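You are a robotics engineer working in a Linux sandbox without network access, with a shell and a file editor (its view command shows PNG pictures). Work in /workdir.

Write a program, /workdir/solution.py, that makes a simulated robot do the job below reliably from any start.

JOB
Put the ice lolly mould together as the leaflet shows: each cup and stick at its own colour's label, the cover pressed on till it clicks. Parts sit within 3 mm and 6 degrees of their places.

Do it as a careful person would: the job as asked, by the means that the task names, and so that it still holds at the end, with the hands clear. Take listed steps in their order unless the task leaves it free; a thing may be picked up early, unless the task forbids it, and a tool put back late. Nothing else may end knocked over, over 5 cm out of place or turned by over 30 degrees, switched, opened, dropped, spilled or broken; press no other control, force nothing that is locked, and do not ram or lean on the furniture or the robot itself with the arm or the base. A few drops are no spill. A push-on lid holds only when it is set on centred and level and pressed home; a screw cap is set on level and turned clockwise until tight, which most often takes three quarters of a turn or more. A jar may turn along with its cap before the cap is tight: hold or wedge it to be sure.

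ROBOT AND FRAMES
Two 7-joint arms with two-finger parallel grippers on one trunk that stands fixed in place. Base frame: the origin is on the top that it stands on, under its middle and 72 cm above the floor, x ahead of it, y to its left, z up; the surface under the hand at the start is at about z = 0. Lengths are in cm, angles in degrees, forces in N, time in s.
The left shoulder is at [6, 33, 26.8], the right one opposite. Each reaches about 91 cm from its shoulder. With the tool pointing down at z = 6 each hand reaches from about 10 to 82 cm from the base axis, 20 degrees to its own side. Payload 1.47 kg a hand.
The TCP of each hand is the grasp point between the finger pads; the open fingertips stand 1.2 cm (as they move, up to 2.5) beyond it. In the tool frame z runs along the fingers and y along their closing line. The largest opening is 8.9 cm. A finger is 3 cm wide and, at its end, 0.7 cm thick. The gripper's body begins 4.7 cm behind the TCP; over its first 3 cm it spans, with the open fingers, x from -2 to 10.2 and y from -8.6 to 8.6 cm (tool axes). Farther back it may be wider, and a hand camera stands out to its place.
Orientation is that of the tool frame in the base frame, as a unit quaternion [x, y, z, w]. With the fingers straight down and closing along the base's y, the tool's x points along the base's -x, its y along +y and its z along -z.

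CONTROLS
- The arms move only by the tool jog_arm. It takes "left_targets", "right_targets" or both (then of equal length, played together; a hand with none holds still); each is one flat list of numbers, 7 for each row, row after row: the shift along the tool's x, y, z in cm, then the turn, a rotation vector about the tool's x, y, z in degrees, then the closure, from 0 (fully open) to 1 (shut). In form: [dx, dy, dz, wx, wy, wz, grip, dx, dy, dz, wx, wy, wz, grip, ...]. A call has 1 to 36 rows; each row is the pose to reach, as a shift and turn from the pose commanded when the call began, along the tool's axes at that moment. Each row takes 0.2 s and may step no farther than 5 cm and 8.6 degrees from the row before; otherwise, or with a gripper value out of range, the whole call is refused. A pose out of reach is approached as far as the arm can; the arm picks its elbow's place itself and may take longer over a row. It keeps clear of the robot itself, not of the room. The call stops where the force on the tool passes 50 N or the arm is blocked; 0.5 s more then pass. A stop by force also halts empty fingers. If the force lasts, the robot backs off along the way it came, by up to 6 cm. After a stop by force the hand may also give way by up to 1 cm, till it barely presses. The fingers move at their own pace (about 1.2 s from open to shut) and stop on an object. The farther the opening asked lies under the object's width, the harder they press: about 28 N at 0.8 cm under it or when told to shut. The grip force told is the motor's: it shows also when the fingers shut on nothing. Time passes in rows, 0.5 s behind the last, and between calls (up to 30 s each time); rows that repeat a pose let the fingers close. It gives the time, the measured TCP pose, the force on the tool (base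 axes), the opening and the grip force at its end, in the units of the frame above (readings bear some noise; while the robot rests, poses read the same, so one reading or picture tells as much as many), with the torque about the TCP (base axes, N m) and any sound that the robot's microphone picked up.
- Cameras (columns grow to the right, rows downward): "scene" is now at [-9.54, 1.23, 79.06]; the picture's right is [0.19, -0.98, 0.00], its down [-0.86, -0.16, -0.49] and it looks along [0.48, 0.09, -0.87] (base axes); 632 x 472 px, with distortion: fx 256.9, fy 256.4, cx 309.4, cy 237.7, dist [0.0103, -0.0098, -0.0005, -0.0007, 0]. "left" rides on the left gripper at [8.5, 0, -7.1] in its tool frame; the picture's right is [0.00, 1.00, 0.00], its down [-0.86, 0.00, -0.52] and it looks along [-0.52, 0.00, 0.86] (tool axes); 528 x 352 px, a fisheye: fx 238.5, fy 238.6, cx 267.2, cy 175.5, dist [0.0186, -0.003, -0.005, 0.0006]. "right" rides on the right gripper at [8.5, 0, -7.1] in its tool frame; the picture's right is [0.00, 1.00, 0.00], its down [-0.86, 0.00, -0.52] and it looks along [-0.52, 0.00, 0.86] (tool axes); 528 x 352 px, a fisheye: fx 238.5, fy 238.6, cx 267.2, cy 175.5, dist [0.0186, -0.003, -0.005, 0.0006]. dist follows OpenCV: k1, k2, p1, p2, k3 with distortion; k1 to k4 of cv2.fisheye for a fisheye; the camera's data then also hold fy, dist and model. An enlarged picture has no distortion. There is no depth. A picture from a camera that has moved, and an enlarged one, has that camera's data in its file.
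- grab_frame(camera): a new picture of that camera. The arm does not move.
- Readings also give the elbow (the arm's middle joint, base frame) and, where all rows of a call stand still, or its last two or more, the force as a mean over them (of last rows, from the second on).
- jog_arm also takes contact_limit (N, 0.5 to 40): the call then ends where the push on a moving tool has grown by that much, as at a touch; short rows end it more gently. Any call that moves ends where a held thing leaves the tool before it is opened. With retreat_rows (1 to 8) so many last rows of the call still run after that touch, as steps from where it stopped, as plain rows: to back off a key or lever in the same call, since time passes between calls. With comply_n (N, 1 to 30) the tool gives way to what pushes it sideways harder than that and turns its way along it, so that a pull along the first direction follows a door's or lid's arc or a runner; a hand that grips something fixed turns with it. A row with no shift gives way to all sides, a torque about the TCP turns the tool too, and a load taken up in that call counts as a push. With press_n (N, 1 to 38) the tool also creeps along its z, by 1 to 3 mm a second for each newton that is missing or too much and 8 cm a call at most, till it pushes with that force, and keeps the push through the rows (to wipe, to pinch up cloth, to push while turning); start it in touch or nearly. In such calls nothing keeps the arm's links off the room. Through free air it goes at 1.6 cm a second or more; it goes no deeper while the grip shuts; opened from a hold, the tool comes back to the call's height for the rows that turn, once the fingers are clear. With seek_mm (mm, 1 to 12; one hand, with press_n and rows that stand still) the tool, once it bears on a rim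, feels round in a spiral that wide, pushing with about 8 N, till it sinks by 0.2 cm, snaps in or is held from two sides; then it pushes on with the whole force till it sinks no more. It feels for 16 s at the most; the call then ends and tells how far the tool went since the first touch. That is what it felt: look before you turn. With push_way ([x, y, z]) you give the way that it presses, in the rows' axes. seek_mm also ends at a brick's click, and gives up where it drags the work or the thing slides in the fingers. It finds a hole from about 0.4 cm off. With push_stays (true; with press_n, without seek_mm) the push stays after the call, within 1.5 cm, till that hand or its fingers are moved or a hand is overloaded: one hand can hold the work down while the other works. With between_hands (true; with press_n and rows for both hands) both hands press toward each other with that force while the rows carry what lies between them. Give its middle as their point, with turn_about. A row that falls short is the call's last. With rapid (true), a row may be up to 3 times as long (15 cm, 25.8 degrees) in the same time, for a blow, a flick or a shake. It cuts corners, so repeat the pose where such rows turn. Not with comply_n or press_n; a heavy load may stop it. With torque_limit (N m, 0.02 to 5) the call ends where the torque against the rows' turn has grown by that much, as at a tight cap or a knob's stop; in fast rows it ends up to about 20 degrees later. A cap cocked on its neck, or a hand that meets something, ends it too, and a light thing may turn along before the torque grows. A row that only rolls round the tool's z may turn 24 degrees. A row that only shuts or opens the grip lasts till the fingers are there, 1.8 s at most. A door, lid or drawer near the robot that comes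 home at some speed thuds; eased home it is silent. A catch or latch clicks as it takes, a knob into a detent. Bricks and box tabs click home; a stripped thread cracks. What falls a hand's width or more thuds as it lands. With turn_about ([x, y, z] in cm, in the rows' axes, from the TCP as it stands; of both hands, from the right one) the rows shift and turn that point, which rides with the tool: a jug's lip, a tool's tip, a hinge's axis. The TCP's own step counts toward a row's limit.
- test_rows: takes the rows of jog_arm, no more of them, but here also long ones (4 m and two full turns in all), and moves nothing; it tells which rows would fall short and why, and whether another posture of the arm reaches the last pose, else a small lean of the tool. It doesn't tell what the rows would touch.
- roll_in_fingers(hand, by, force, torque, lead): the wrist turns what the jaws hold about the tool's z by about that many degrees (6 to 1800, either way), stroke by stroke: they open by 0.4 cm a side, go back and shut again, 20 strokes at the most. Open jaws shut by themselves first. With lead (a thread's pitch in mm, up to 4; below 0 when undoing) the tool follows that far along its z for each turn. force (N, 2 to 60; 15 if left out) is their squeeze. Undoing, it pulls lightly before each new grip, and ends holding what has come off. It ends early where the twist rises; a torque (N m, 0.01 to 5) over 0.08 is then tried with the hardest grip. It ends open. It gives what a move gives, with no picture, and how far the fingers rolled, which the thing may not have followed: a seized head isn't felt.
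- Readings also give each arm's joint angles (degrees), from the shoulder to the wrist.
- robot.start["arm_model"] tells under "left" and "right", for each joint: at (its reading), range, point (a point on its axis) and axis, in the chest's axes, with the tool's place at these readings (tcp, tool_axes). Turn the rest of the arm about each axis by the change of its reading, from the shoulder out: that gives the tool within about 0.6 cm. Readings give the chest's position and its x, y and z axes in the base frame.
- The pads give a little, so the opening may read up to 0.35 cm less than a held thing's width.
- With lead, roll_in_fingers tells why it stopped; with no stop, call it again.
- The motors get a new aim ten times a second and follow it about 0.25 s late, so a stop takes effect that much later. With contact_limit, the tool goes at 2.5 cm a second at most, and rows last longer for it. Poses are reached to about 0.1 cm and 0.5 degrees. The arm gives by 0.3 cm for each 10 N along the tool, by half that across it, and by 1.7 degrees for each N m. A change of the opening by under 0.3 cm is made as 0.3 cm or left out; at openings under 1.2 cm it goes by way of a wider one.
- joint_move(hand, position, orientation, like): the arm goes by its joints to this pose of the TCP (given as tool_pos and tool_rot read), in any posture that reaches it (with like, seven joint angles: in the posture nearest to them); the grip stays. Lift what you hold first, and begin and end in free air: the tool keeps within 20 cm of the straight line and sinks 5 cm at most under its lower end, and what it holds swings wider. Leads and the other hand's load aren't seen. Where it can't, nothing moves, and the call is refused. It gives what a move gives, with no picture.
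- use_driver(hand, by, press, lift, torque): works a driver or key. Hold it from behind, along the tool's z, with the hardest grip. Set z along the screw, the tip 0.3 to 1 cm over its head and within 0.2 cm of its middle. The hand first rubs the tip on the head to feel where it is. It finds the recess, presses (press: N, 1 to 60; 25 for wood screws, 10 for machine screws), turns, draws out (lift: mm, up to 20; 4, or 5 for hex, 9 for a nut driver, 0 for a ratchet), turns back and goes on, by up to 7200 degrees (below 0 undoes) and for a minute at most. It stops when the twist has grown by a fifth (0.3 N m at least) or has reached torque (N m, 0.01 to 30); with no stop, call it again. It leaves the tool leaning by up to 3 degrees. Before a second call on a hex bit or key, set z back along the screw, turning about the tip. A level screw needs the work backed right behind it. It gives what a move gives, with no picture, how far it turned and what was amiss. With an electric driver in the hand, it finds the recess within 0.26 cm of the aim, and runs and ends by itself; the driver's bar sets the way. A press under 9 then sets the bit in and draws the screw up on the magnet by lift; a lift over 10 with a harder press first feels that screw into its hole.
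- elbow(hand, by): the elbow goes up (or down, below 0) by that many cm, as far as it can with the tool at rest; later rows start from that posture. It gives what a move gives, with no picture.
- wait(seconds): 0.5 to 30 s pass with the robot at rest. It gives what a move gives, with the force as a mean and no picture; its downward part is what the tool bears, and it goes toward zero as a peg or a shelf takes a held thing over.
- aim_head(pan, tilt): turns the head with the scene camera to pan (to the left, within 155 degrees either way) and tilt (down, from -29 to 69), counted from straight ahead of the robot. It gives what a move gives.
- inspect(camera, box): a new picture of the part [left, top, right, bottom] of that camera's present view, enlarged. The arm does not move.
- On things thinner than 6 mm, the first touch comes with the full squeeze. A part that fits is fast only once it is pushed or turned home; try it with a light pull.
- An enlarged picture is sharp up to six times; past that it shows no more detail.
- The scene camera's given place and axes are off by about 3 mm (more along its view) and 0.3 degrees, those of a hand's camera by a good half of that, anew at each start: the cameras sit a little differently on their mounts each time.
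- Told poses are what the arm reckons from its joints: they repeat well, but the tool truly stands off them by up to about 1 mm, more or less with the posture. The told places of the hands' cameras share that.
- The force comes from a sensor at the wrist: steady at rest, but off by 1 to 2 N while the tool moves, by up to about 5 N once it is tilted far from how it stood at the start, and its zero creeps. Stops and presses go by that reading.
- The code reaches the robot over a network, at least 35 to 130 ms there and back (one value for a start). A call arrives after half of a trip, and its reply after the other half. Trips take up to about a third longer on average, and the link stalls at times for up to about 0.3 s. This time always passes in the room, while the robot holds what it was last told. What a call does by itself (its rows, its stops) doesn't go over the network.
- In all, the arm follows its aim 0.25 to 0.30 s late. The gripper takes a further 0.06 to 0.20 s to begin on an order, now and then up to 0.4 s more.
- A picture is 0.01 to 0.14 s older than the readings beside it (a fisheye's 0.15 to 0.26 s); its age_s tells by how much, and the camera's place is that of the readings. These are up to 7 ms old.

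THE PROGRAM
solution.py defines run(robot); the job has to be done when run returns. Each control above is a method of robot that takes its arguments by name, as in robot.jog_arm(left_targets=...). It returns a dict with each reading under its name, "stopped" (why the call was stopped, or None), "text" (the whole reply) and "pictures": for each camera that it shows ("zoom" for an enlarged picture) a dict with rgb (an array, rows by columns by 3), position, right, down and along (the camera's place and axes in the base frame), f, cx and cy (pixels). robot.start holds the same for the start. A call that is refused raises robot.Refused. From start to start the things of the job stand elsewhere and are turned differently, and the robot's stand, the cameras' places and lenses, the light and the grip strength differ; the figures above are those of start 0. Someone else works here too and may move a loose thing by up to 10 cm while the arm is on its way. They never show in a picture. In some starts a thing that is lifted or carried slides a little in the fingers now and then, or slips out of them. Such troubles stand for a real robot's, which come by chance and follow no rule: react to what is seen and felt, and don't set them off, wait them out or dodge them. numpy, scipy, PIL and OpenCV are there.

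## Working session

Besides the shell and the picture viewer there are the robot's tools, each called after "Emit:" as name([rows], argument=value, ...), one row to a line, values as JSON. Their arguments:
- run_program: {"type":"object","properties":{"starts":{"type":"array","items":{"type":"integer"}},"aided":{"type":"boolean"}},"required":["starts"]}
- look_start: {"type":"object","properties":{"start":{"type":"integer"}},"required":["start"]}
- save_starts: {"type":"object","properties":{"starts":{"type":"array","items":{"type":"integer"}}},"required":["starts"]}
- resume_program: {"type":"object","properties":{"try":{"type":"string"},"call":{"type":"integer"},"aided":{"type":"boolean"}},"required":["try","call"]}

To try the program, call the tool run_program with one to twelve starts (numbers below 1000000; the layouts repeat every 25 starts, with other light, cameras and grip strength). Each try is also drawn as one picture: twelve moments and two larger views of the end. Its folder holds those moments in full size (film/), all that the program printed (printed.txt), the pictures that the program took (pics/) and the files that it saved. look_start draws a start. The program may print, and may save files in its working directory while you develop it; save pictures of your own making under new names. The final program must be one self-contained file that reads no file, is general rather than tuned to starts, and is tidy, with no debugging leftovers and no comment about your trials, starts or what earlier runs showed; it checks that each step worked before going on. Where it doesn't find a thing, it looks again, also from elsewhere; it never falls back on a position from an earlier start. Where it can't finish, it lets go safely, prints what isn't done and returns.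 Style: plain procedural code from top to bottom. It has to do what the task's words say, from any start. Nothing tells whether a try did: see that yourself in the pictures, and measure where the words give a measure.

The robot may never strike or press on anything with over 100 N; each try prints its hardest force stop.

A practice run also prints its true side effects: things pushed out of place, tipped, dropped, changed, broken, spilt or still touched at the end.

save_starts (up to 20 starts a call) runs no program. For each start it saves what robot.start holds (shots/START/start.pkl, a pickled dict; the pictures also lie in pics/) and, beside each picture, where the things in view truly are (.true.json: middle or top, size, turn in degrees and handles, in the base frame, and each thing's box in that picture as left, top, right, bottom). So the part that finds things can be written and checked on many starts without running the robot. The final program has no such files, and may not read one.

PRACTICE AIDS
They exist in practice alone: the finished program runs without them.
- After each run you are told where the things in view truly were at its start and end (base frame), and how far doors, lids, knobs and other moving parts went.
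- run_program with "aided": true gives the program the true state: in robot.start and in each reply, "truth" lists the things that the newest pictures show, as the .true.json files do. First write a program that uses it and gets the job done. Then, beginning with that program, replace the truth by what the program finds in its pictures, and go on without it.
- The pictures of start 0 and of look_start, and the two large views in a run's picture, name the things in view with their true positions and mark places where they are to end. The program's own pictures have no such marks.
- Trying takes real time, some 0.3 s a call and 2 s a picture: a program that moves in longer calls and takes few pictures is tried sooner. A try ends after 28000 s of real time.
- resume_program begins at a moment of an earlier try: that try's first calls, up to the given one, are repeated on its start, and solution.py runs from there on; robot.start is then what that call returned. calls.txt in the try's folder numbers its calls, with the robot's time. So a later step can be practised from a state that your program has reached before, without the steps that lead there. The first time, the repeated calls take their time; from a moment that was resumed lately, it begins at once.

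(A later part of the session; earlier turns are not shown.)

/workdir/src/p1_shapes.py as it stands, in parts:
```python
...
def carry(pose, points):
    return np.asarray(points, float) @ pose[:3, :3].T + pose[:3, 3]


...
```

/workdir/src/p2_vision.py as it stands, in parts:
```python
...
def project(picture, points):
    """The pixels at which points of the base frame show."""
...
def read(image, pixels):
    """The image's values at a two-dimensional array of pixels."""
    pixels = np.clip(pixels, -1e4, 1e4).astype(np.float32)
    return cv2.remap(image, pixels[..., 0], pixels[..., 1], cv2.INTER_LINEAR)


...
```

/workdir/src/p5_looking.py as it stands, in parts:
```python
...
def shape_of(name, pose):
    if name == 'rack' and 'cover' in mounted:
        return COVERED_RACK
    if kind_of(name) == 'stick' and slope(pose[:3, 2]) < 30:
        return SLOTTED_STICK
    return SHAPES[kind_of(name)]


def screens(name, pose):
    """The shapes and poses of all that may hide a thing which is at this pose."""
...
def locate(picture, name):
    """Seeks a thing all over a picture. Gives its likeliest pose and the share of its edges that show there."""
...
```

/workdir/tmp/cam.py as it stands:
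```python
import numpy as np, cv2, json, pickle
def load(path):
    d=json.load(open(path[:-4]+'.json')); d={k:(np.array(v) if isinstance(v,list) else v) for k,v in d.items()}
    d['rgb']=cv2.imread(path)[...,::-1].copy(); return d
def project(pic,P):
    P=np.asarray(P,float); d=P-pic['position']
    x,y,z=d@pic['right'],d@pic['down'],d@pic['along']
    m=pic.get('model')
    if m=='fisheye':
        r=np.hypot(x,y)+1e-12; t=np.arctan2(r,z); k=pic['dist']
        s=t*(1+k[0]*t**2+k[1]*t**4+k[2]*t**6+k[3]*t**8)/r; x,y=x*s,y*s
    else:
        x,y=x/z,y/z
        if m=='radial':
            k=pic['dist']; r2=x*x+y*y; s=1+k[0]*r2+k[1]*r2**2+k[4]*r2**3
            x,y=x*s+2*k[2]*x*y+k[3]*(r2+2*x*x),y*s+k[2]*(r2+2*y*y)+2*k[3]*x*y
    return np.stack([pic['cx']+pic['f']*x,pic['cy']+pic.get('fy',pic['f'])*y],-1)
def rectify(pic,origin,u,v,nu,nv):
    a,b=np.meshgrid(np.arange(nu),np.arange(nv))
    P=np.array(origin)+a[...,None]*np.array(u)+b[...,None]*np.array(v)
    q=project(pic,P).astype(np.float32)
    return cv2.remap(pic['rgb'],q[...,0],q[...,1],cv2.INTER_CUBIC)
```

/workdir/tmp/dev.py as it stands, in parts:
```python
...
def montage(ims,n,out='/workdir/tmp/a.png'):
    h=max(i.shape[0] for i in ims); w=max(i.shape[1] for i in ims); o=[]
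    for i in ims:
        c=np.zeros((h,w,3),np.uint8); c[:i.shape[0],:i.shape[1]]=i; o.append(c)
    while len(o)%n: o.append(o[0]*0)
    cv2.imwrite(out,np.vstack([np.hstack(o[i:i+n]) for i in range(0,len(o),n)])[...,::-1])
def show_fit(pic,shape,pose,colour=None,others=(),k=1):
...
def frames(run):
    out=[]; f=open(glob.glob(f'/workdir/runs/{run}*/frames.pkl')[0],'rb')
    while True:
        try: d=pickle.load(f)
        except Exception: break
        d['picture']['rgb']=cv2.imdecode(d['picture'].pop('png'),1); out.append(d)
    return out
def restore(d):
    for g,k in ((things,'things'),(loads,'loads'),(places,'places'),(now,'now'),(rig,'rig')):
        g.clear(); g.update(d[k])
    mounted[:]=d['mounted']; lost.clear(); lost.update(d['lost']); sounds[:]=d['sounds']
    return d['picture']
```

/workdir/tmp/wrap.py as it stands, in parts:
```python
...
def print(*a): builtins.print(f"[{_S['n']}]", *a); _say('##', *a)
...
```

```bash
cd /workdir; cat tmp/wrap.py; cat tmp/dev.py; cat tmp/ed.py; cat tmp/lg.sh; cat build.sh
```

```text
# ================= development wrapper =================
import pickle, time, traceback, builtins
_log = open('log.txt', 'w'); _frames = open('frames.pkl', 'wb'); _S = {'n': 0, 'pic': 0, 'truth': {}, 'last': None}
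def _say(*a): builtins.print(*a, file=_log, flush=True)
def print(*a): builtins.print(f"[{_S['n']}]", *a); _say('##', *a)
def _true(items):
    out = {}
    for t in items or []:
        w = t['name'].split(); kind = w[-1]
        name = (w[0] + ' ' + kind) if kind in ('cup', 'stick') else 'wood stand' if kind == 'stand' else kind
        out[name] = shift(*t['centre']) @ turn(z=t['yaw']) @ turn(y=-t['tilt']) @ shift(z=-t['size'][2] / 2)
        if t['tilt'] == 0: out[name][2, 3] = t['foot_top_z'][0]
    return out
def _d(p): return 'None' if p is None else f'({p[0,3]:.2f} {p[1,3]:.2f} {p[2,3]:.2f} yaw {heading(p[:3,0]):.1f} tilt {slope(p[:3,2]):.1f})'
def _err(name, pose):
    t = _S['truth'].get(name)
    if t is None or pose is None: return ''
    e = (pose @ shift(z=4.2))[:3, 3] - (t @ shift(z=4.2))[:3, 3] if kind_of(name) in ('cup', 'stick') else pose[:3, 3] - t[:3, 3]
    return f'err {e[0]:.2f} {e[1]:.2f} {e[2]:.2f} ang {apart(nearest_way_round(pose, t), t)[1]:.1f} truetilt {slope(t[:3,2]):.0f}'
_call = call
def call(control, **arguments):
    _S['n'] += 1; t0 = time.time(); r = _call(control, **arguments)
    if 'truth' in r and control in ('grab_frame', 'inspect'): _S['truth'] = _true(r['truth'])
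    hand = arguments.get('hand') or ('left' if 'left_targets' in arguments else 'right' if 'right_targets' in arguments else None)
    if hand:
        extra = ''
        if control == 'joint_move': extra = f"dq {np.abs(joints(hand) - arguments['like']).max():.0f}"
        if 'contact_limit' in arguments: extra = 'guarded'
        if control == 'joint_move':
            c = shift(*arguments['position']); c[:3, :3] = Rotation.from_quat(arguments['orientation']).as_matrix()
        else:
            row = arguments[hand + '_targets'][-7:]; c = _S.get(hand, tool(hand)) @ shift(*row[:3]) @ turn(*row[3:6])
        if r['stopped']: c = tool(hand)
        _S[hand] = c
        if apart(tool(hand), c)[0] > 0.15 or apart(tool(hand), c)[1] > 0.8: extra += f" off {(tool(hand) - c)[:3, 3].round(2)} {turn_of(tool(hand) @ inverse(c)).round(1)}"
        _say(f"{_S['n']} t{now['time_s']:.0f} {control} {hand} {_d(tool(hand))} w {width(hand)} F {now[hand + '_wrist_force']} q {joints(hand).round().astype(int).tolist()} {extra}",
             (r['stopped'] or '')[:70], [l for l in r['text'].splitlines() if l.startswith('heard')] or '')
    return r
_take = take_picture
def take_picture(camera, centre=None, radius=0.0):
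    p = _take(camera, centre, radius); _S['pic'] += 1
    _say(f"{_S['n']} picture #{_S['pic']} {camera} {'zoom' if centre is not None else 'wide'} f {p['f']:.0f}")
    q = {k: v for k, v in p.items() if k != 'rgb'}; q['png'] = cv2.imencode('.png', p['rgb'])[1]
    pickle.dump({'n': _S['n'], 'camera': camera, 'picture': q, 'things': things, 'loads': loads, 'mounted': mounted, 'places': places, 'lost': lost, 'sounds': sounds,
                 'now': {k: v for k, v in now.items() if k not in ('pictures',)}, 'truth': _S['truth'],
                 'rig': {k: v for k, v in rig.items() if k not in ('robot', 'lenses')}}, _frames); _frames.flush()
    return p
_locate = locate
def locate(picture, name):
    t0 = time.time(); _S['in'] = 1; pose, share = _locate(picture, name); _S['in'] = 0
    if share > 0.3 or name in _S['truth']: _say(f'      locate {name} {_d(pose)} share {share:.2f} {_err(name, pose)} {time.time() - t0:.1f}s')
    return pose, share
_refit = refit
def refit(picture, name, pose, reach):
    new, share = _refit(picture, name, pose, reach)
    if not _S.get('in'): _say(f'      refit {name} {_d(new)} share {share:.2f} moved {apart(new, pose)[0]:.2f} {apart(new, pose)[1]:.1f} {_err(name, new)}')
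    return new, share
_fit = fit
def fit(picture, shape, pose, frame, spread, colour=None, others=(), reach=0.6):
    new, share = _fit(picture, shape, pose, frame, spread, colour, others, reach)
    if spread[0] != 3:
        step = inverse(pose) @ new
        _say(f'      fit {colour} {_d(new)} share {share:.2f} step {step[:3,3].round(2)} {turn_of(step).round(1)}', _err(_S.get('name'), new))
    return new, share
def _wrap(fn):
    f = globals()[fn]
    def g(*a):
        if fn == 'mount': _S['name'] = a[0]
        _say(f'--- {fn}', *[x for x in a if isinstance(x, str)]); return f(*a)
    globals()[fn] = g
for _f in ('mount', 'pick_up', 'hand_over', 'put_in', 'set_down', 'survey', 'press_cover', 'check_place', 'find_places', 'check_grip'): _wrap(_f)
_run = run
def run(robot):
    t0 = time.time(); _S['truth'] = _true(robot.start.get('truth'))
    pickle.dump(robot.start, open('start.pkl', 'wb'))
    try: _run(robot)
    except Exception: print(traceback.format_exc())
    _say('places', {k: v[0, 3] for k, v in places.items()})
    print('mounted', len(mounted), 'pictures', _S['pic'], 'real', round(time.time() - t0), 'sim', now['time_s'])
import sys,json,pickle,glob,time,os
sys.path.insert(0,'/workdir/tmp')
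for f in sorted(glob.glob('/workdir/src/p[0-9]*.py')): exec(compile(open(f).read(),f,'exec'))
from cam import load, rectify
def truth_things(s):
    T={}
    for c in ['scene','left','right']:
        for t in json.load(open(f'/workdir/shots/{s}/pics/000_{c}.true.json'))['things']: T[t['name']]=t
    return true_poses(T.values())
def true_poses(things):
    out={}
    for t in things:
        w=t['name'].split(); kind=w[-1]; name=(w[0]+' '+kind) if kind in('cup','stick') else 'wood stand' if kind=='stand' else kind
        out[name]=shift(*t['centre'])@turn(z=t['yaw'])@turn(y=-t['tilt'])@shift(z=-t['size'][2]/2)
        if t['tilt']==0: out[name][2,3]=t['foot_top_z'][0]
    return out
def start_of(s): return pickle.load(open(f'/workdir/shots/{s}/start.pkl','rb'))
def draw_hulls(im,pic,shape,pose,col=(0,255,255),k=1):
    for s in shape['solids']:
        px=(project(pic,carry(pose,s['points']))+.5)*k-.5
        cv2.polylines(im,[np.round(cv2.convexHull(px.astype(np.float32))*16).astype(np.int32)],True,col,1,cv2.LINE_AA,4)
    for l in shape['loops']:
        cv2.polylines(im,[np.round(((project(pic,carry(pose,l))+.5)*k-.5)*16).astype(np.int32)],True,col,1,cv2.LINE_AA,4)
def montage(ims,n,out='/workdir/tmp/a.png'):
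    h=max(i.shape[0] for i in ims); w=max(i.shape[1] for i in ims); o=[]
    for i in ims:
        c=np.zeros((h,w,3),np.uint8); c[:i.shape[0],:i.shape[1]]=i; o.append(c)
    while len(o)%n: o.append(o[0]*0)
    cv2.imwrite(out,np.vstack([np.hstack(o[i:i+n]) for i in range(0,len(o),n)])[...,::-1])
def show_fit(pic,shape,pose,colour=None,others=(),k=1):
    im=cv2.resize(pic['rgb'],None,fx=k,fy=k,interpolation=cv2.INTER_CUBIC)
    pts,out=edge_points(pic,shape,pose,others)
    if len(pts)==0: return im
    px=project(pic,carry(pose,pts)); n=project(pic,carry(pose,pts+.01*out))-px; n/=np.linalg.norm(n,axis=1,keepdims=True)
    off,cl=edge_offsets(pic,px,n,3,colour)
    for p,o,c,nn in zip(px,off,cl,n):
        col=(0,255,255) if abs(o)<1.5 and c>.3 else (255,0,0) if c>.3 else (0,0,255)
        cv2.circle(im,tuple(np.round(((p+.5)*k-.5)*16).astype(int)),16,col,-1,cv2.LINE_AA,4)
    return im
def tool_of(pic):
    R=np.stack([pic['right'],pic['down'],pic['along']],1); C=np.array([[0,1,0],[-.8557,0,-.5175],[-.5175,0,.8557]]).T
    T=np.eye(4); T[:3,:3]=R@C.T; T[:3,3]=pic['position']-T[:3,:3]@[8.5,0,-7.1]; return T
def desc(p): return f'{np.round(p[:3,3],2)} yaw {heading(p[:3,0]):.2f} tilt {slope(p[:3,2]):.2f}'
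def frames(run):
    out=[]; f=open(glob.glob(f'/workdir/runs/{run}*/frames.pkl')[0],'rb')
    while True:
        try: d=pickle.load(f)
        except Exception: break
        d['picture']['rgb']=cv2.imdecode(d['picture'].pop('png'),1); out.append(d)
    return out
def restore(d):
    for g,k in ((things,'things'),(loads,'loads'),(places,'places'),(now,'now'),(rig,'rig')):
        g.clear(); g.update(d[k])
    mounted[:]=d['mounted']; lost.clear(); lost.update(d['lost']); sounds[:]=d['sounds']
    return d['picture']
def sub(f,a,b):
    f={'1':'src/p1_shapes.py','2':'src/p2_vision.py','3':'src/p3_finding.py','4':'src/p4_arms.py','5':'src/p5_looking.py','6':'src/p6_task.py'}.get(f,f)
    s=open('/workdir/'+f).read(); assert s.count(a)==1,(f,a,s.count(a)); open('/workdir/'+f,'w').write(s.replace(a,b))
#!/bin/sh
# lg.sh run pattern lines [skip]
grep -m1 -B${4:-0} -A$3 -- "$2" /workdir/runs/$1*/log.txt | cut -c1-250 | sed 's/ truetilt 0//; s/stopped in row \([0-9]*\) ([a-z ]*): the force on the tool changed.*/TOUCH row \1/; s/ *$//'
#!/bin/sh
# build.sh [dev-wrapper ...] : concatenates the sources into solution.py
cd /workdir
{ first=1; for f in src/p[0-9]*.py "$@"; do [ $first = 1 ] || echo; first=0; cat $f; done; } > solution.py
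python -c "import ast;ast.parse(open('solution.py').read())" && wc -l solution.py
```

```bash
cd /workdir && ls runs/ && for s in 5 7; do echo == $s; cat runs/012_start$s*/printed.txt; tmp/lg.sh 012_start$s "hand_over" 50 | cut -c1-220; done
```

```text
002_start1
004_start0
005_start0
006_start0
006_start6
007_start1
008_start1
009_start1
010_start0
011_start0
011_start1
011_start3
011_start4
012_start1
012_start2
012_start3
012_start4
012_start5
012_start6
012_start7
012_start8
== 5
[22] Trying again: the yellow cup has slipped out of the fingers.
[138] Trying again: the orange cup has been moved.
[217] Trying again: joint_move was refused: it found no way there; nothing moved.
[229] Trying again: the left arm finds no free way.
[229] Trying again: the left arm finds no free way.
[229] Trying again: the left arm finds no free way.
[229] Trying again: the left arm finds no free way.
[229] Trying again: the left arm finds no free way.
[229] Trying again: the left arm finds no free way.
[229] Trying again: the left arm finds no free way.
[229] Trying again: the left arm finds no free way.
[229] Giving up: the left arm finds no free way. Not in place: purple stick, green stick, orange stick
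[229] mounted 6 pictures 56 real 527 sim 380.4
--- hand_over left
41 t69 joint_move left (21.36 9.86 20.59 yaw 15.9 tilt 136.6) w 2.48 F [-0.6, 0.9, 0.0] q [28, -40, -4, 163, 44, 69, 29] dq 1
42 t71 joint_move left (25.42 2.67 31.33 yaw 143.8 tilt 95.8) w 2.48 F [-0.7, 1.8, 0.7] q [28, -37, -9, 164, 88, 75, 64] dq 1
43 t72 jog_arm right (23.78 -33.06 74.02 yaw 146.4 tilt 150.0) w 7.47 F [-0.3, -0.8, -0.5] q [8, -14, 0, 28, -5, 136, -148]
44 t74 joint_move right (30.17 -11.34 57.27 yaw 141.6 tilt 168.6) w 7.47 F [-0.5, -0.1, -0.1] q [3, -15, 20, 72, 19, 120, -109] dq 4
45 t75 joint_move right (27.82 1.07 44.15 yaw 170.9 tilt 168.4) w 7.47 F [0.2, 0.2, 0.6] q [14, -7, 33, 87, 14, 105, -121] dq 3
46 picture #12 right zoom f 595
      fit yellow (24.83 1.85 28.72 yaw -9.1 tilt 11.0) share 0.96 step [ 0.09  0.25 -0.1 ] [ 0.2 -0.6 -0. ] err 0.19 0.19 -0.04 ang 22.0 truetilt 11
      fit yellow (24.84 1.84 28.72 yaw -9.1 tilt 10.8) share 0.97 step [ 0.02 -0.    0.  ] [-0.  -0.2 -0. ] err 0.20 0.19 -0.05 ang 21.8 truetilt 11
47 t76 jog_arm right (27.15 1.39 41.16 yaw 170.9 tilt 169.1) w 7.47 F [0.1, 0.1, 0.7] q [14, -10, 33, 95, 15, 99, -122]
48 t79 jog_arm right (26.46 1.52 37.24 yaw 170.9 tilt 169.1) w 7.47 F [-0.1, -0.2, 0.3] q [15, -13, 33, 104, 16, 93, -124] guarded
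49 t80 jog_arm right (26.49 1.49 37.27 yaw 170.8 tilt 169.1) w 5.47 F [-0.1, -2.9, 1.5] q [15, -13, 33, 104, 16, 93, -124]
50 t82 jog_arm left (25.43 2.64 31.28 yaw 143.5 tilt 95.8) w 4.47 F [-0.7, 1.8, 1.2] q [28, -36, -9, 164, 88, 75, 64]
51 t83 jog_arm left (26.47 8.54 31.86 yaw 143.6 tilt 95.8) w 4.47 F [-0.6, 1.7, 1.1] q [21, -39, -19, 164, 74, 83, 66]
--- put_in right
52 t85 joint_move left (33.43 15.12 42.31 yaw 52.9 tilt 116.7) w 4.47 F [-0.5, 1.6, 0.9] q [9, -33, -13, 134, 55, 94, 62] dq 0
53 t86 joint_move left (36.58 24.07 51.90 yaw 51.9 tilt 141.5) w 4.47 F [-0.3, 1.3, 0.4] q [-3, -28, -7, 104, 36, 104, 58] dq 0
54 t88 joint_move left (35.00 33.90 62.19 yaw 61.6 tilt 159.3) w 4.47 F [0.0, 0.7, -0.1] q [-15, -23, -2, 74, 17, 115, 55] dq 1
55 t89 joint_move left (22.70 39.07 73.99 yaw 88.9 tilt 150.1) w 4.47 F [0.5, 0.3, 0.2] q [-22, -14, 0, 28, 1, 136, 65] dq 2
56 t92 joint_move right (26.48 14.01 23.18 yaw 82.4 tilt 179.8) w 5.47 F [-0.3, -0.2, 0.3] q [52, 8, 15, 107, -2, 65, -14] dq 2
--- check_grip right
57 picture #13 right zoom f 733
      fit yellow (26.71 14.01 14.44 yaw -97.5 tilt 0.1) share 0.84 step [-0.    0.23 -0.06] [ 0.1 -0.2  0.1] err 0.20 -0.09 -0.06 ang 0.5
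58 picture #14 right wide f 238
      locate rack (36.18 12.80 -0.02 yaw -97.5 tilt 0.0) share 0.94 err 0.18 -0.00 -0.02 ang 0.5 0.7s
59 t95 jog_arm right (35.05 5.99 23.25 yaw 82.4 tilt 179.8) w 5.47 F [-0.3, -0.4, 0.6] q [44, 3, 10, 113, 0, 64, -29]
60 t98 jog_arm right (35.04 5.97 17.69 yaw 82.4 tilt 179.8) w 5.47 F [-0.2, -0.4, 0.3] q [44, 6, 10, 118, -1, 55, -28] guarded
61 picture #15 right zoom f 506
      refit rack (36.24 12.87 0.06 yaw -97.5 tilt 0.0) share 0.97 moved 0.12 0.0 err 0.24 0.07 0.06 ang 0.5
62 t99 jog_arm right (35.16 5.98 17.72 yaw 82.4 tilt 179.8) w 5.47 F [-0.1, -0.3, 0.1] q [43, 6, 10, 118, -1, 56, -28]
63 t106 jog_arm right (35.16 6.06 9.49 yaw 82.4 tilt 179.8) w 5.47 F [0.2, 0.2, 0.9] q [43, 14, 10, 123, -4, 43, -27] guarded TOUCH row 29
64 t108 jog_arm right (35.16 6.06 9.49 yaw 82.4 tilt 179.8) w 7.45 F [0.0, 0.1, 0.4] q [43, 14, 10, 123, -4, 43, -27]
65 t109 jog_arm right (35.11 6.05 16.30 yaw 82.4 tilt 179.8) w 7.45 F [-0.3, -0.4, 0.3] q [43, 7, 11, 119, -2, 53, -28]
66 picture #16 right zoom f 324
--- check_place yellow cup
      refit rack (36.27 12.98 0.06 yaw -97.5 tilt 0.0) share 0.94 moved 0.11 0.0 err 0.27 0.08 0.06 ang 0.5
      fit yellow (35.41 6.12 0.77 yaw -97.3 tilt 0.4) share 1.00 step [ 0.01  0.04 -0.1 ] [0.4 0.2 0.2] err 0.28 0.01 -0.03 ang 0.5
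--- mount purple cup
--- pick_up purple cup
67 t113 joint_move right (10.18 15.09 40.82 yaw 112.7 tilt 151.1) w 7.45 F [-1.4, -0.5, -1.3] q [43, -26, 35, 118, 16, 55, -36] dq 1
68 t116 joint_move right (30.61 -3.81 64.57 yaw 78.7 tilt 149.5) w 7.45 F [-1.1, -1.0, -1.7] q [23, -21, 17, 74, 8, 95, -32] dq 2
69 t117 joint_move right (23.74 -32.96 73.95 yaw 31.3 tilt 150.1) w 7.45 F [-0.2, -0.7, -0.7] q [2, -15, 0, 30, -1, 135, -27] dq 2
70 t119 joint_move left (40.05 39.98 64.00 yaw 94.6 tilt 160.1) w 4.47 F [0.1, 0.1, 0.4] q [-14, -14, 1, 63, 1, 111, 82] dq 1
71 t121 joint_move left (49.74 35.10 44.70 yaw 102.2 tilt 170.0) w 4.47 F [-0.2, 0.2, 0.6] q [-4, -13, 1, 97, 1, 86, 99] dq 2
72 t122 joint_move left (46.53 28.45 22.17 yaw 110.2 tilt 180.0) w 4.47 F [-0.4, 0.1, 0.2] q [5, -11, 2, 130, 0, 61, 116] dq 2
73 t124 jog_arm left (46.52 28.46 22.17 yaw 110.2 tilt 180.0) w 7.47 F [-0.3, 0.2, 0.1] q [5, -11, 2, 130, 0, 61, 116]
74 picture #17 left wide f 238
      locate purple cup (47.13 28.35 -0.06 yaw 109.2 tilt 0.0) share 0.72 err 0.03 -0.15 -0.06 ang 0.2 0.2s
75 t126 jog_arm left (47.14 28.31 13.04 yaw 109.1 tilt 179.8) w 7.47 F [-0.1, 0.0, 0.1] q [4, -2, 2, 137, 0, 45, 116]
76 picture #18 left zoom f 943
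      refit purple cup (47.18 28.41 -0.10 yaw 109.2 tilt 0.1) share 0.87 moved 0.10 0.1 err 0.08 -0.09 -0.10 ang 0.2
== 7
[104] Trying again: the cover has slipped out of the fingers.
[178] Trying again: joint_move was refused: it found no way there; nothing moved.
[182] Trying again: joint_move was refused: it found no way there; nothing moved.
[183] Trying again: joint_move was refused: it found no way there; nothing moved.
[192] Trying again: the left arm finds no free way.
[192] Trying again: the left arm finds no free way.
[192] Trying again: the left arm finds no free way.
[192] Trying again: the left arm finds no free way.
[192] Trying again: the left arm finds no free way.
[192] Trying again: the left arm finds no free way.
[192] Giving up: the left arm finds no free way. Not in place: purple stick, green stick, orange stick
[192] mounted 6 pictures 50 real 439 sim 296.7
--- hand_over left
176 t276 joint_move left (38.76 -5.81 38.75 yaw 72.4 tilt 160.4) w 1.29 F [-0.7, -0.1, -0.2] q [57, 32, -8, 44, -3, 122, 122] dq 1
177 t278 joint_move left (40.05 4.56 30.01 yaw 62.7 tilt 109.6) w 1.29 F [-1.3, -2.0, -1.4] q [65, 38, -7, 71, -39, 130, 127] dq 1
## Trying again: joint_move was refused: it found no way there; nothing moved.
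--- mount purple stick
--- hand_over left
179 t280 joint_move right (22.41 -17.30 72.72 yaw -58.3 tilt 148.6) w 3.0 F [-0.6, 0.2, -0.7] q [38, -18, 14, 45, -15, 125, 97] dq 2
180 t281 joint_move right (10.65 -6.11 71.10 yaw -48.7 tilt 138.3) w 3.0 F [-0.6, -0.2, -1.2] q [58, -23, 30, 62, -25, 113, 117] dq 4
181 t283 joint_move right (30.22 -12.70 61.13 yaw -33.5 tilt 179.8) w 3.0 F [-0.5, 0.3, 0.0] q [39, 0, 1, 45, 0, 135, 73] dq 1
## Trying again: joint_move was refused: it found no way there; nothing moved.
--- mount purple stick
--- hand_over left
## Trying again: joint_move was refused: it found no way there; nothing moved.
--- mount purple stick
--- hand_over left
184 t286 joint_move left (37.89 2.35 27.16 yaw -108.6 tilt 75.2) w 1.29 F [-1.2, -3.3, -1.3] q [77, 48, -9, 84, -60, 134, 133] dq 0
185 t287 jog_arm right (30.16 -12.68 61.13 yaw -33.5 tilt 179.9) w 3.0 F [-0.7, 0.3, 0.0] q [39, 0, 1, 45, 0, 135, 74]
186 t289 joint_move right (38.26 3.32 40.61 yaw -19.0 tilt 179.6) w 3.0 F [-0.1, 0.3, 0.2] q [42, 4, 6, 83, 0, 93, 68] dq 3
187 picture #50 right zoom f 599
      fit purple (38.18 3.77 25.04 yaw -109.3 tilt 0.7) share 0.94 step [-0.25 -0.16  0.12] [ 0.5  0.2 -0.3] err -0.15 0.32 0.14 ang 0.5 truetilt 1
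      fit purple (38.17 3.77 25.03 yaw -109.3 tilt 0.7) share 0.94 step [-0.   -0.01 -0.01] [-0.   0.  -0.1] err -0.16 0.32 0.13 ang 0.5 truetilt 1
188 t290 jog_arm right (38.07 3.67 37.69 yaw -19.5 tilt 179.4) w 3.0 F [-0.7, -0.2, -0.1] q [42, 2, 7, 90, 0, 87, 69]
189 t292 jog_arm right (38.07 3.67 33.73 yaw -19.5 tilt 179.3) w 3.0 F [0.0, 0.2, -0.2] q [42, 1, 7, 98, 0, 80, 68] guarded
190 t294 jog_arm right (38.06 3.63 33.70 yaw -19.5 tilt 179.4) w 0.99 F [-2.2, -2.6, -0.2] q [42, 1, 7, 98, 0, 80, 69]
191 t296 jog_arm left (37.83 2.33 27.09 yaw -109.6 tilt 75.1) w 3.27 F [-1.4, -3.4, -0.8] q [77, 48, -9, 84, -59, 134, 134]
192 t297 jog_arm left (35.97 -3.18 25.53 yaw -110.0 tilt 75.2) w 3.27 F [-0.9, -3.3, -1.3] q [80, 59, -10, 67, -60, 139, 128]
--- put_in right
## Trying again: the left arm finds no free way.
--- mount purple stick
--- put_in right
## Trying again: the left arm finds no free way.
--- mount purple stick
--- put_in right
## Trying again: the left arm finds no free way.
--- mount purple stick
--- put_in right
## Trying again: the left arm finds no free way.
--- mount purple stick
--- put_in right
## Trying again: the left arm finds no free way.
--- mount purple stick
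--- put_in right
## Trying again: the left arm finds no free way.
--- mount purple stick
--- put_in right
## Giving up: the left arm finds no free way. Not in place: purple stick, green stick, orange stick
--- set_down right
places {'cover': np.float64(0.0), 'yellow cup': np.float64(-6.9), 'yellow stick': np.float64(-6.9), 'purple cup': np.float64(-2.3), 'purple stick': np.float64(-2.3), 'green cup': np.float64(2.3), 'green stick': np.float6
## mounted 6 pictures 50 real 439 sim 296.7
```

```bash
cd /workdir && for s in 2 3 6 8; do echo == $s; cat runs/012_start$s*/printed.txt; done; cat tmp/fake.py; cat tmp/ff.sh; nproc; free -g
```

```text
== 2
[204] Trying again: the orange stick is not where it was.
[215] Trying again: the orange stick is not where it was.
[226] Trying again: the orange stick is not where it was.
[237] Trying again: the orange stick is not where it was.
[248] Trying again: the orange stick is not where it was.
[259] Trying again: the orange stick is not where it was.
[270] Trying again: the orange stick is not where it was.
[281] Trying again: the orange stick is not where it was.
[292] Trying again: the orange stick is not where it was.
[303] Giving up: the orange stick is not where it was. Not in place: orange stick
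[306] mounted 8 pictures 90 real 592 sim 481.2
== 3
[79] Trying again: the orange cup is not where it was.
[90] Trying again: the orange cup is not where it was.
[101] Trying again: the orange cup is not where it was.
[112] Trying again: the orange cup is not where it was.
[123] Trying again: the orange cup is not where it was.
[134] Trying again: the orange cup is not where it was.
[145] Trying again: the orange cup is not where it was.
[156] Trying again: the orange cup is not where it was.
[167] Trying again: the orange cup is not where it was.
[178] Giving up: the orange cup is not where it was. Not in place: orange cup, cover, yellow stick, purple stick, green stick, orange stick
[181] mounted 3 pictures 61 real 400 sim 306.1
== 6
[21] Trying again: the yellow cup has slipped out of the fingers.
[39] Trying again: the yellow cup has slipped out of the fingers.
[157] Trying again: the fingers met something on their way to the cover.
[165] Trying again: the fingers met something on their way to the cover.
[173] Trying again: the fingers met something on their way to the cover.
[181] Trying again: the fingers met something on their way to the cover.
[189] Trying again: the fingers met something on their way to the cover.
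[197] Trying again: the fingers met something on their way to the cover.
[205] Trying again: the fingers met something on their way to the cover.
[213] Trying again: the fingers met something on their way to the cover.
[221] Trying again: the fingers met something on their way to the cover.
[229] Giving up: the fingers met something on their way to the cover. Not in place: cover, yellow stick, purple stick, green stick, orange stick
[235] mounted 4 pictures 59 real 465 sim 401.0
== 8
[164] Trying again: neither hand can get at the green stick.
[170] Trying again: neither hand can get at the green stick.
[173] Trying again: neither hand can get at the green stick.
[176] Trying again: neither hand can get at the green stick.
[179] Trying again: neither hand can get at the green stick.
[182] Trying again: neither hand can get at the green stick.
[185] Trying again: neither hand can get at the green stick.
[188] Trying again: neither hand can get at the green stick.
[191] Trying again: neither hand can get at the green stick.
[194] Giving up: neither hand can get at the green stick. Not in place: green stick, orange stick
[194] mounted 7 pictures 73 real 431 sim 257.4
exec(open('/workdir/tmp/dev.py').read())
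np.set_printoptions(precision=1,suppress=True,linewidth=200)
def put(hand,q):
    p=links(rig[hand],q[None])[0,7]
    now[hand+'_joint angles']=list(q); now[hand+'_tool_pos']=list(p[:3,3]); now[hand+'_tool_rot']=Rotation.from_matrix(p[:3,:3]).as_quat()
stat={'calls':0,'room':9}
def travel(hand,goal):
    r=route(hand,goal); put(hand,goal); stat['calls']+=sum(1+int((np.abs(b-a)/[45,45,45,45,70,70,180]).max()) for a,b in zip(r,r[1:]))
    if len(r)>3: print('   long route',hand,len(r))
def slide(hand,goal,pace=2,**k):
    if hand in loads and k and (goal@loads[hand][1])[2,3]<0: goal=shift(z=-(goal@loads[hand][1])[2,3])@goal
    q=joints(hand)[None]; a=tool(hand)
    for g in np.linspace(a,goal,4)[1:] if apart(a,goal)[1]<3 else [goal]:
        u,_,vt=np.linalg.svd(g[:3,:3]); g=g.copy(); g[:3,:3]=u@vt
        q,ok=solve(rig[hand],q,g[None],10)
    if not ok[0]: print('   slide not ok',hand,q,goal[:3,3])
    put(hand,q[0]); stat['calls']+=1
    room=clearance(hand,q,width(hand))[0][0]
    if room<0: print('   arm room',hand,room)
    return {'stopped':None}
def set_opening(hand,w): now[hand+'_grip_width']=max(w,0)
_close=close_on
def close_on(hand,name,pose,across):
    now[hand+'_grip_width']=across; rig[hand]['holding']=across; loads[hand]=name,inverse(tool(hand))@pose
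    log.append(f"{name}:{hand[0]}{slope(-tool(hand)[:3,2]):.0f}"+('' if across==TOP_GRIPS[kind_of(name)][0][1] else f'/{across}')+('F' if joints(hand)[5]<0 else ''))
take_picture=lambda *a:None
sight=lambda p,n:True
refit=lambda p,n,pose,r:(pose,1)
check_grip=lambda p,h:None
fit=lambda p,s,pose,*a:(pose,1)
check_place=lambda p,n:None
has_clicked=lambda:True
def survey(n): lost.discard(n)
for s in [int(a) for a in sys.argv[1:]] or range(25):
    st=start_of(s); now.clear(); now.update(st); things.clear(); things.update({k:v for k,v in truth_things(s).items() if k!='stand'}); loads.clear(); mounted.clear(); lost.clear()
    if s==6: things['purple stick']=things['rack']@on_table(32,22,30)@RESTS[-1][1]
    rig.update(random=np.random.default_rng(0),table=find_table(st['pictures']['scene']))
    for h in HANDS: rig[h]=model_arm(h)
    places['cover']=shift(z=7)
    for c,x in zip(('orange','green','purple','yellow'),HOLES): places[c+' cup']=shift(x,0,.8); places[c+' stick']=shift(x,0,3.75)
    log=[]; t0=time.time(); stat['calls']=0
    for h in HANDS: park(h)
    for side in (-1,1):
        poses=[things['rack'] @ shift(y=side * LABEL_Y) @ turn(z=90 * side + yaw) @ shift(out, 0, 20) @ DOWN for yaw in (-20, 0, 20) for out in (1, 4)]
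        log.append(str(go_and_look(poses,HANDS)))
    for n in PARTS:
        if n not in things: print('   unknown',n); continue
        try: persist(mount,n)
        except Setback as e: print('   FAIL',n,e); loads.clear()
    print(s,' '.join(log).replace(' cup','C').replace(' stick','S'),stat['calls'],round(time.time()-t0),flush=True)
cd /workdir
export OMP_NUM_THREADS=1 OPENBLAS_NUM_THREADS=1
timeout 570 python tmp/fake.py 0 1 2 3 4 5 6 7 8 9 10 11 12 > tmp/f1.txt 2>&1 &
timeout 570 python tmp/fake.py 13 14 15 16 17 18 19 20 21 22 23 24 > tmp/f2.txt 2>&1; wait; cat tmp/f1.txt tmp/f2.txt | uniq -c | cut -c1-220
2
               total        used        free      shared  buff/cache   available
Mem:               3           0           3           0           0           3
Swap:              0           0           0
```

```bash
cd /workdir && cat > tmp/t1.py <<'E'
exec(open('/workdir/tmp/dev.py').read())
ims=[]
for run,k,name in (('012_start3',25,'orange cup'),('012_start2',54,'orange stick')):
    F=frames(run); d=F[k-1]; p=restore(d)
    t=d['truth'][name]
    c=project(p,carry(t,[0,0,6])).astype(int)
    crop=lambda im,kk:im[max(c[1]-60,0)*kk:(c[1]+60)*kk,max(c[0]-60,0)*kk:(c[0]+60)*kk]
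    ims.append(crop(cv2.resize(p['rgb'],None,fx=4,fy=4,interpolation=cv2.INTER_CUBIC),4))
    ims.append(crop(show_fit(p,shape_of(name,t),t,'orange',screens(name,t),4),4))
    print(locate(p,name)[1])
montage(ims,2)
E
python tmp/t1.py; tmp/lg.sh 012_start5 "orange cup has been moved" 12 14
```

```text
0.45454545454545453
0.3902439024390244
      locate purple stick (31.20 -28.07 2.72 yaw -41.7 tilt 104.3) share 0.75 err 0.27 1.13 -0.01 ang 12.8 truetilt 104 0.3s
      locate green stick (38.90 -4.39 0.60 yaw 89.9 tilt 0.0) share 0.00 err -0.60 0.11 -0.00 ang 0.1 0.2s
      locate orange stick (22.83 39.67 0.61 yaw 64.4 tilt 0.0) share 0.53 err -16.67 54.17 0.01 ang 25.6 0.3s
      locate wood stand (40.10 -11.65 0.00 yaw -93.5 tilt 0.0) share 0.58  0.1s
--- pick_up orange cup
131 t220 joint_move right (27.32 3.26 49.91 yaw 103.4 tilt 162.0) w 7.45 F [0.7, -0.3, 0.2] q [56, 2, 16, 70, -19, 113, -40] dq 3
132 t222 joint_move right (15.89 -22.46 63.38 yaw 95.7 tilt 141.2) w 7.45 F [2.7, -0.1, 1.2] q [30, -24, 34, 70, -37, 146, -70] dq 0
133 t224 joint_move right (23.77 -33.04 73.98 yaw 12.4 tilt 149.9) w 7.45 F [0.2, -1.1, -1.1] q [6, -15, 0, 30, -4, 135, -9] dq 6
134 t226 joint_move left (25.03 36.97 63.84 yaw 94.8 tilt 160.1) w 7.45 F [0.1, 0.3, 0.1] q [25, -38, -12, 76, -9, 121, 104] dq 4
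135 t228 joint_move left (25.73 45.98 43.44 yaw 84.2 tilt 172.6) w 7.45 F [0.1, 0.0, 0.3] q [26, -59, -24, 120, -23, 107, 87] dq 5
136 t230 joint_move left (23.46 40.18 19.70 yaw 52.3 tilt 179.9) w 7.45 F [0.1, 0.1, 0.1] q [28, -80, -36, 164, -36, 93, 71] dq 4
137 t231 jog_arm left (23.46 40.19 19.71 yaw 52.3 tilt 179.9) w 6.45 F [0.0, 0.2, 0.1] q [28, -80, -36, 163, -36, 93, 71]
138 picture #35 left wide f 238
      locate orange cup (22.49 39.88 -0.04 yaw -126.2 tilt 0.0) share 1.00 err -0.01 -0.22 -0.04 ang 0.2 0.3s
## Trying again: the orange cup has been moved.
--- mount orange cup
--- pick_up orange cup
139 t234 joint_move left (22.45 39.84 22.15 yaw 53.7 tilt 179.9) w 6.45 F [0.2, 0.0, 0.2] q [24, -79, -30, 161, -29, 95, 69] dq 4
140 t236 jog_arm left (22.45 39.87 22.18 yaw 53.7 tilt 179.9) w 7.45 F [0.0, 0.0, 0.1] q [24, -79, -30, 161, -29, 95, 69]
141 picture #36 left wide f 238
      locate orange cup (22.48 39.88 -0.04 yaw -126.5 tilt 0.0) share 1.00 err -0.02 -0.22 -0.04 ang 0.5 0.4s
142 t238 jog_arm left (22.49 39.82 13.01 yaw 53.5 tilt 180.0) w 7.45 F [0.0, 0.2, 0.0] q [17, -80, -43, 175, -42, 83, 67]
143 picture #37 left zoom f 943
      refit orange cup (22.51 39.87 -0.05 yaw -126.7 tilt 0.1) share 0.85 moved 0.03 0.3 err 0.01 -0.23 -0.05 ang 0.7
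144 t239 jog_arm left (22.49 39.81 13.02 yaw 53.2 tilt 180.0) w 7.45 F [0.1, 0.1, 0.2] q [17, -80, -43, 175, -42, 84, 67]
145 t241 jog_arm left (22.50 39.86 8.65 yaw 53.4 tilt 179.9) w 7.45 F [0.0, 0.1, 0.1] q [14, -75, -53, 180, -52, 75, 67] guarded
146 t243 jog_arm left (22.49 39.83 8.64 yaw 53.3 tilt 179.9) w 5.53 F [-0.1, -0.1, 0.2] q [14, -75, -53, 180, -52, 75, 67]
```

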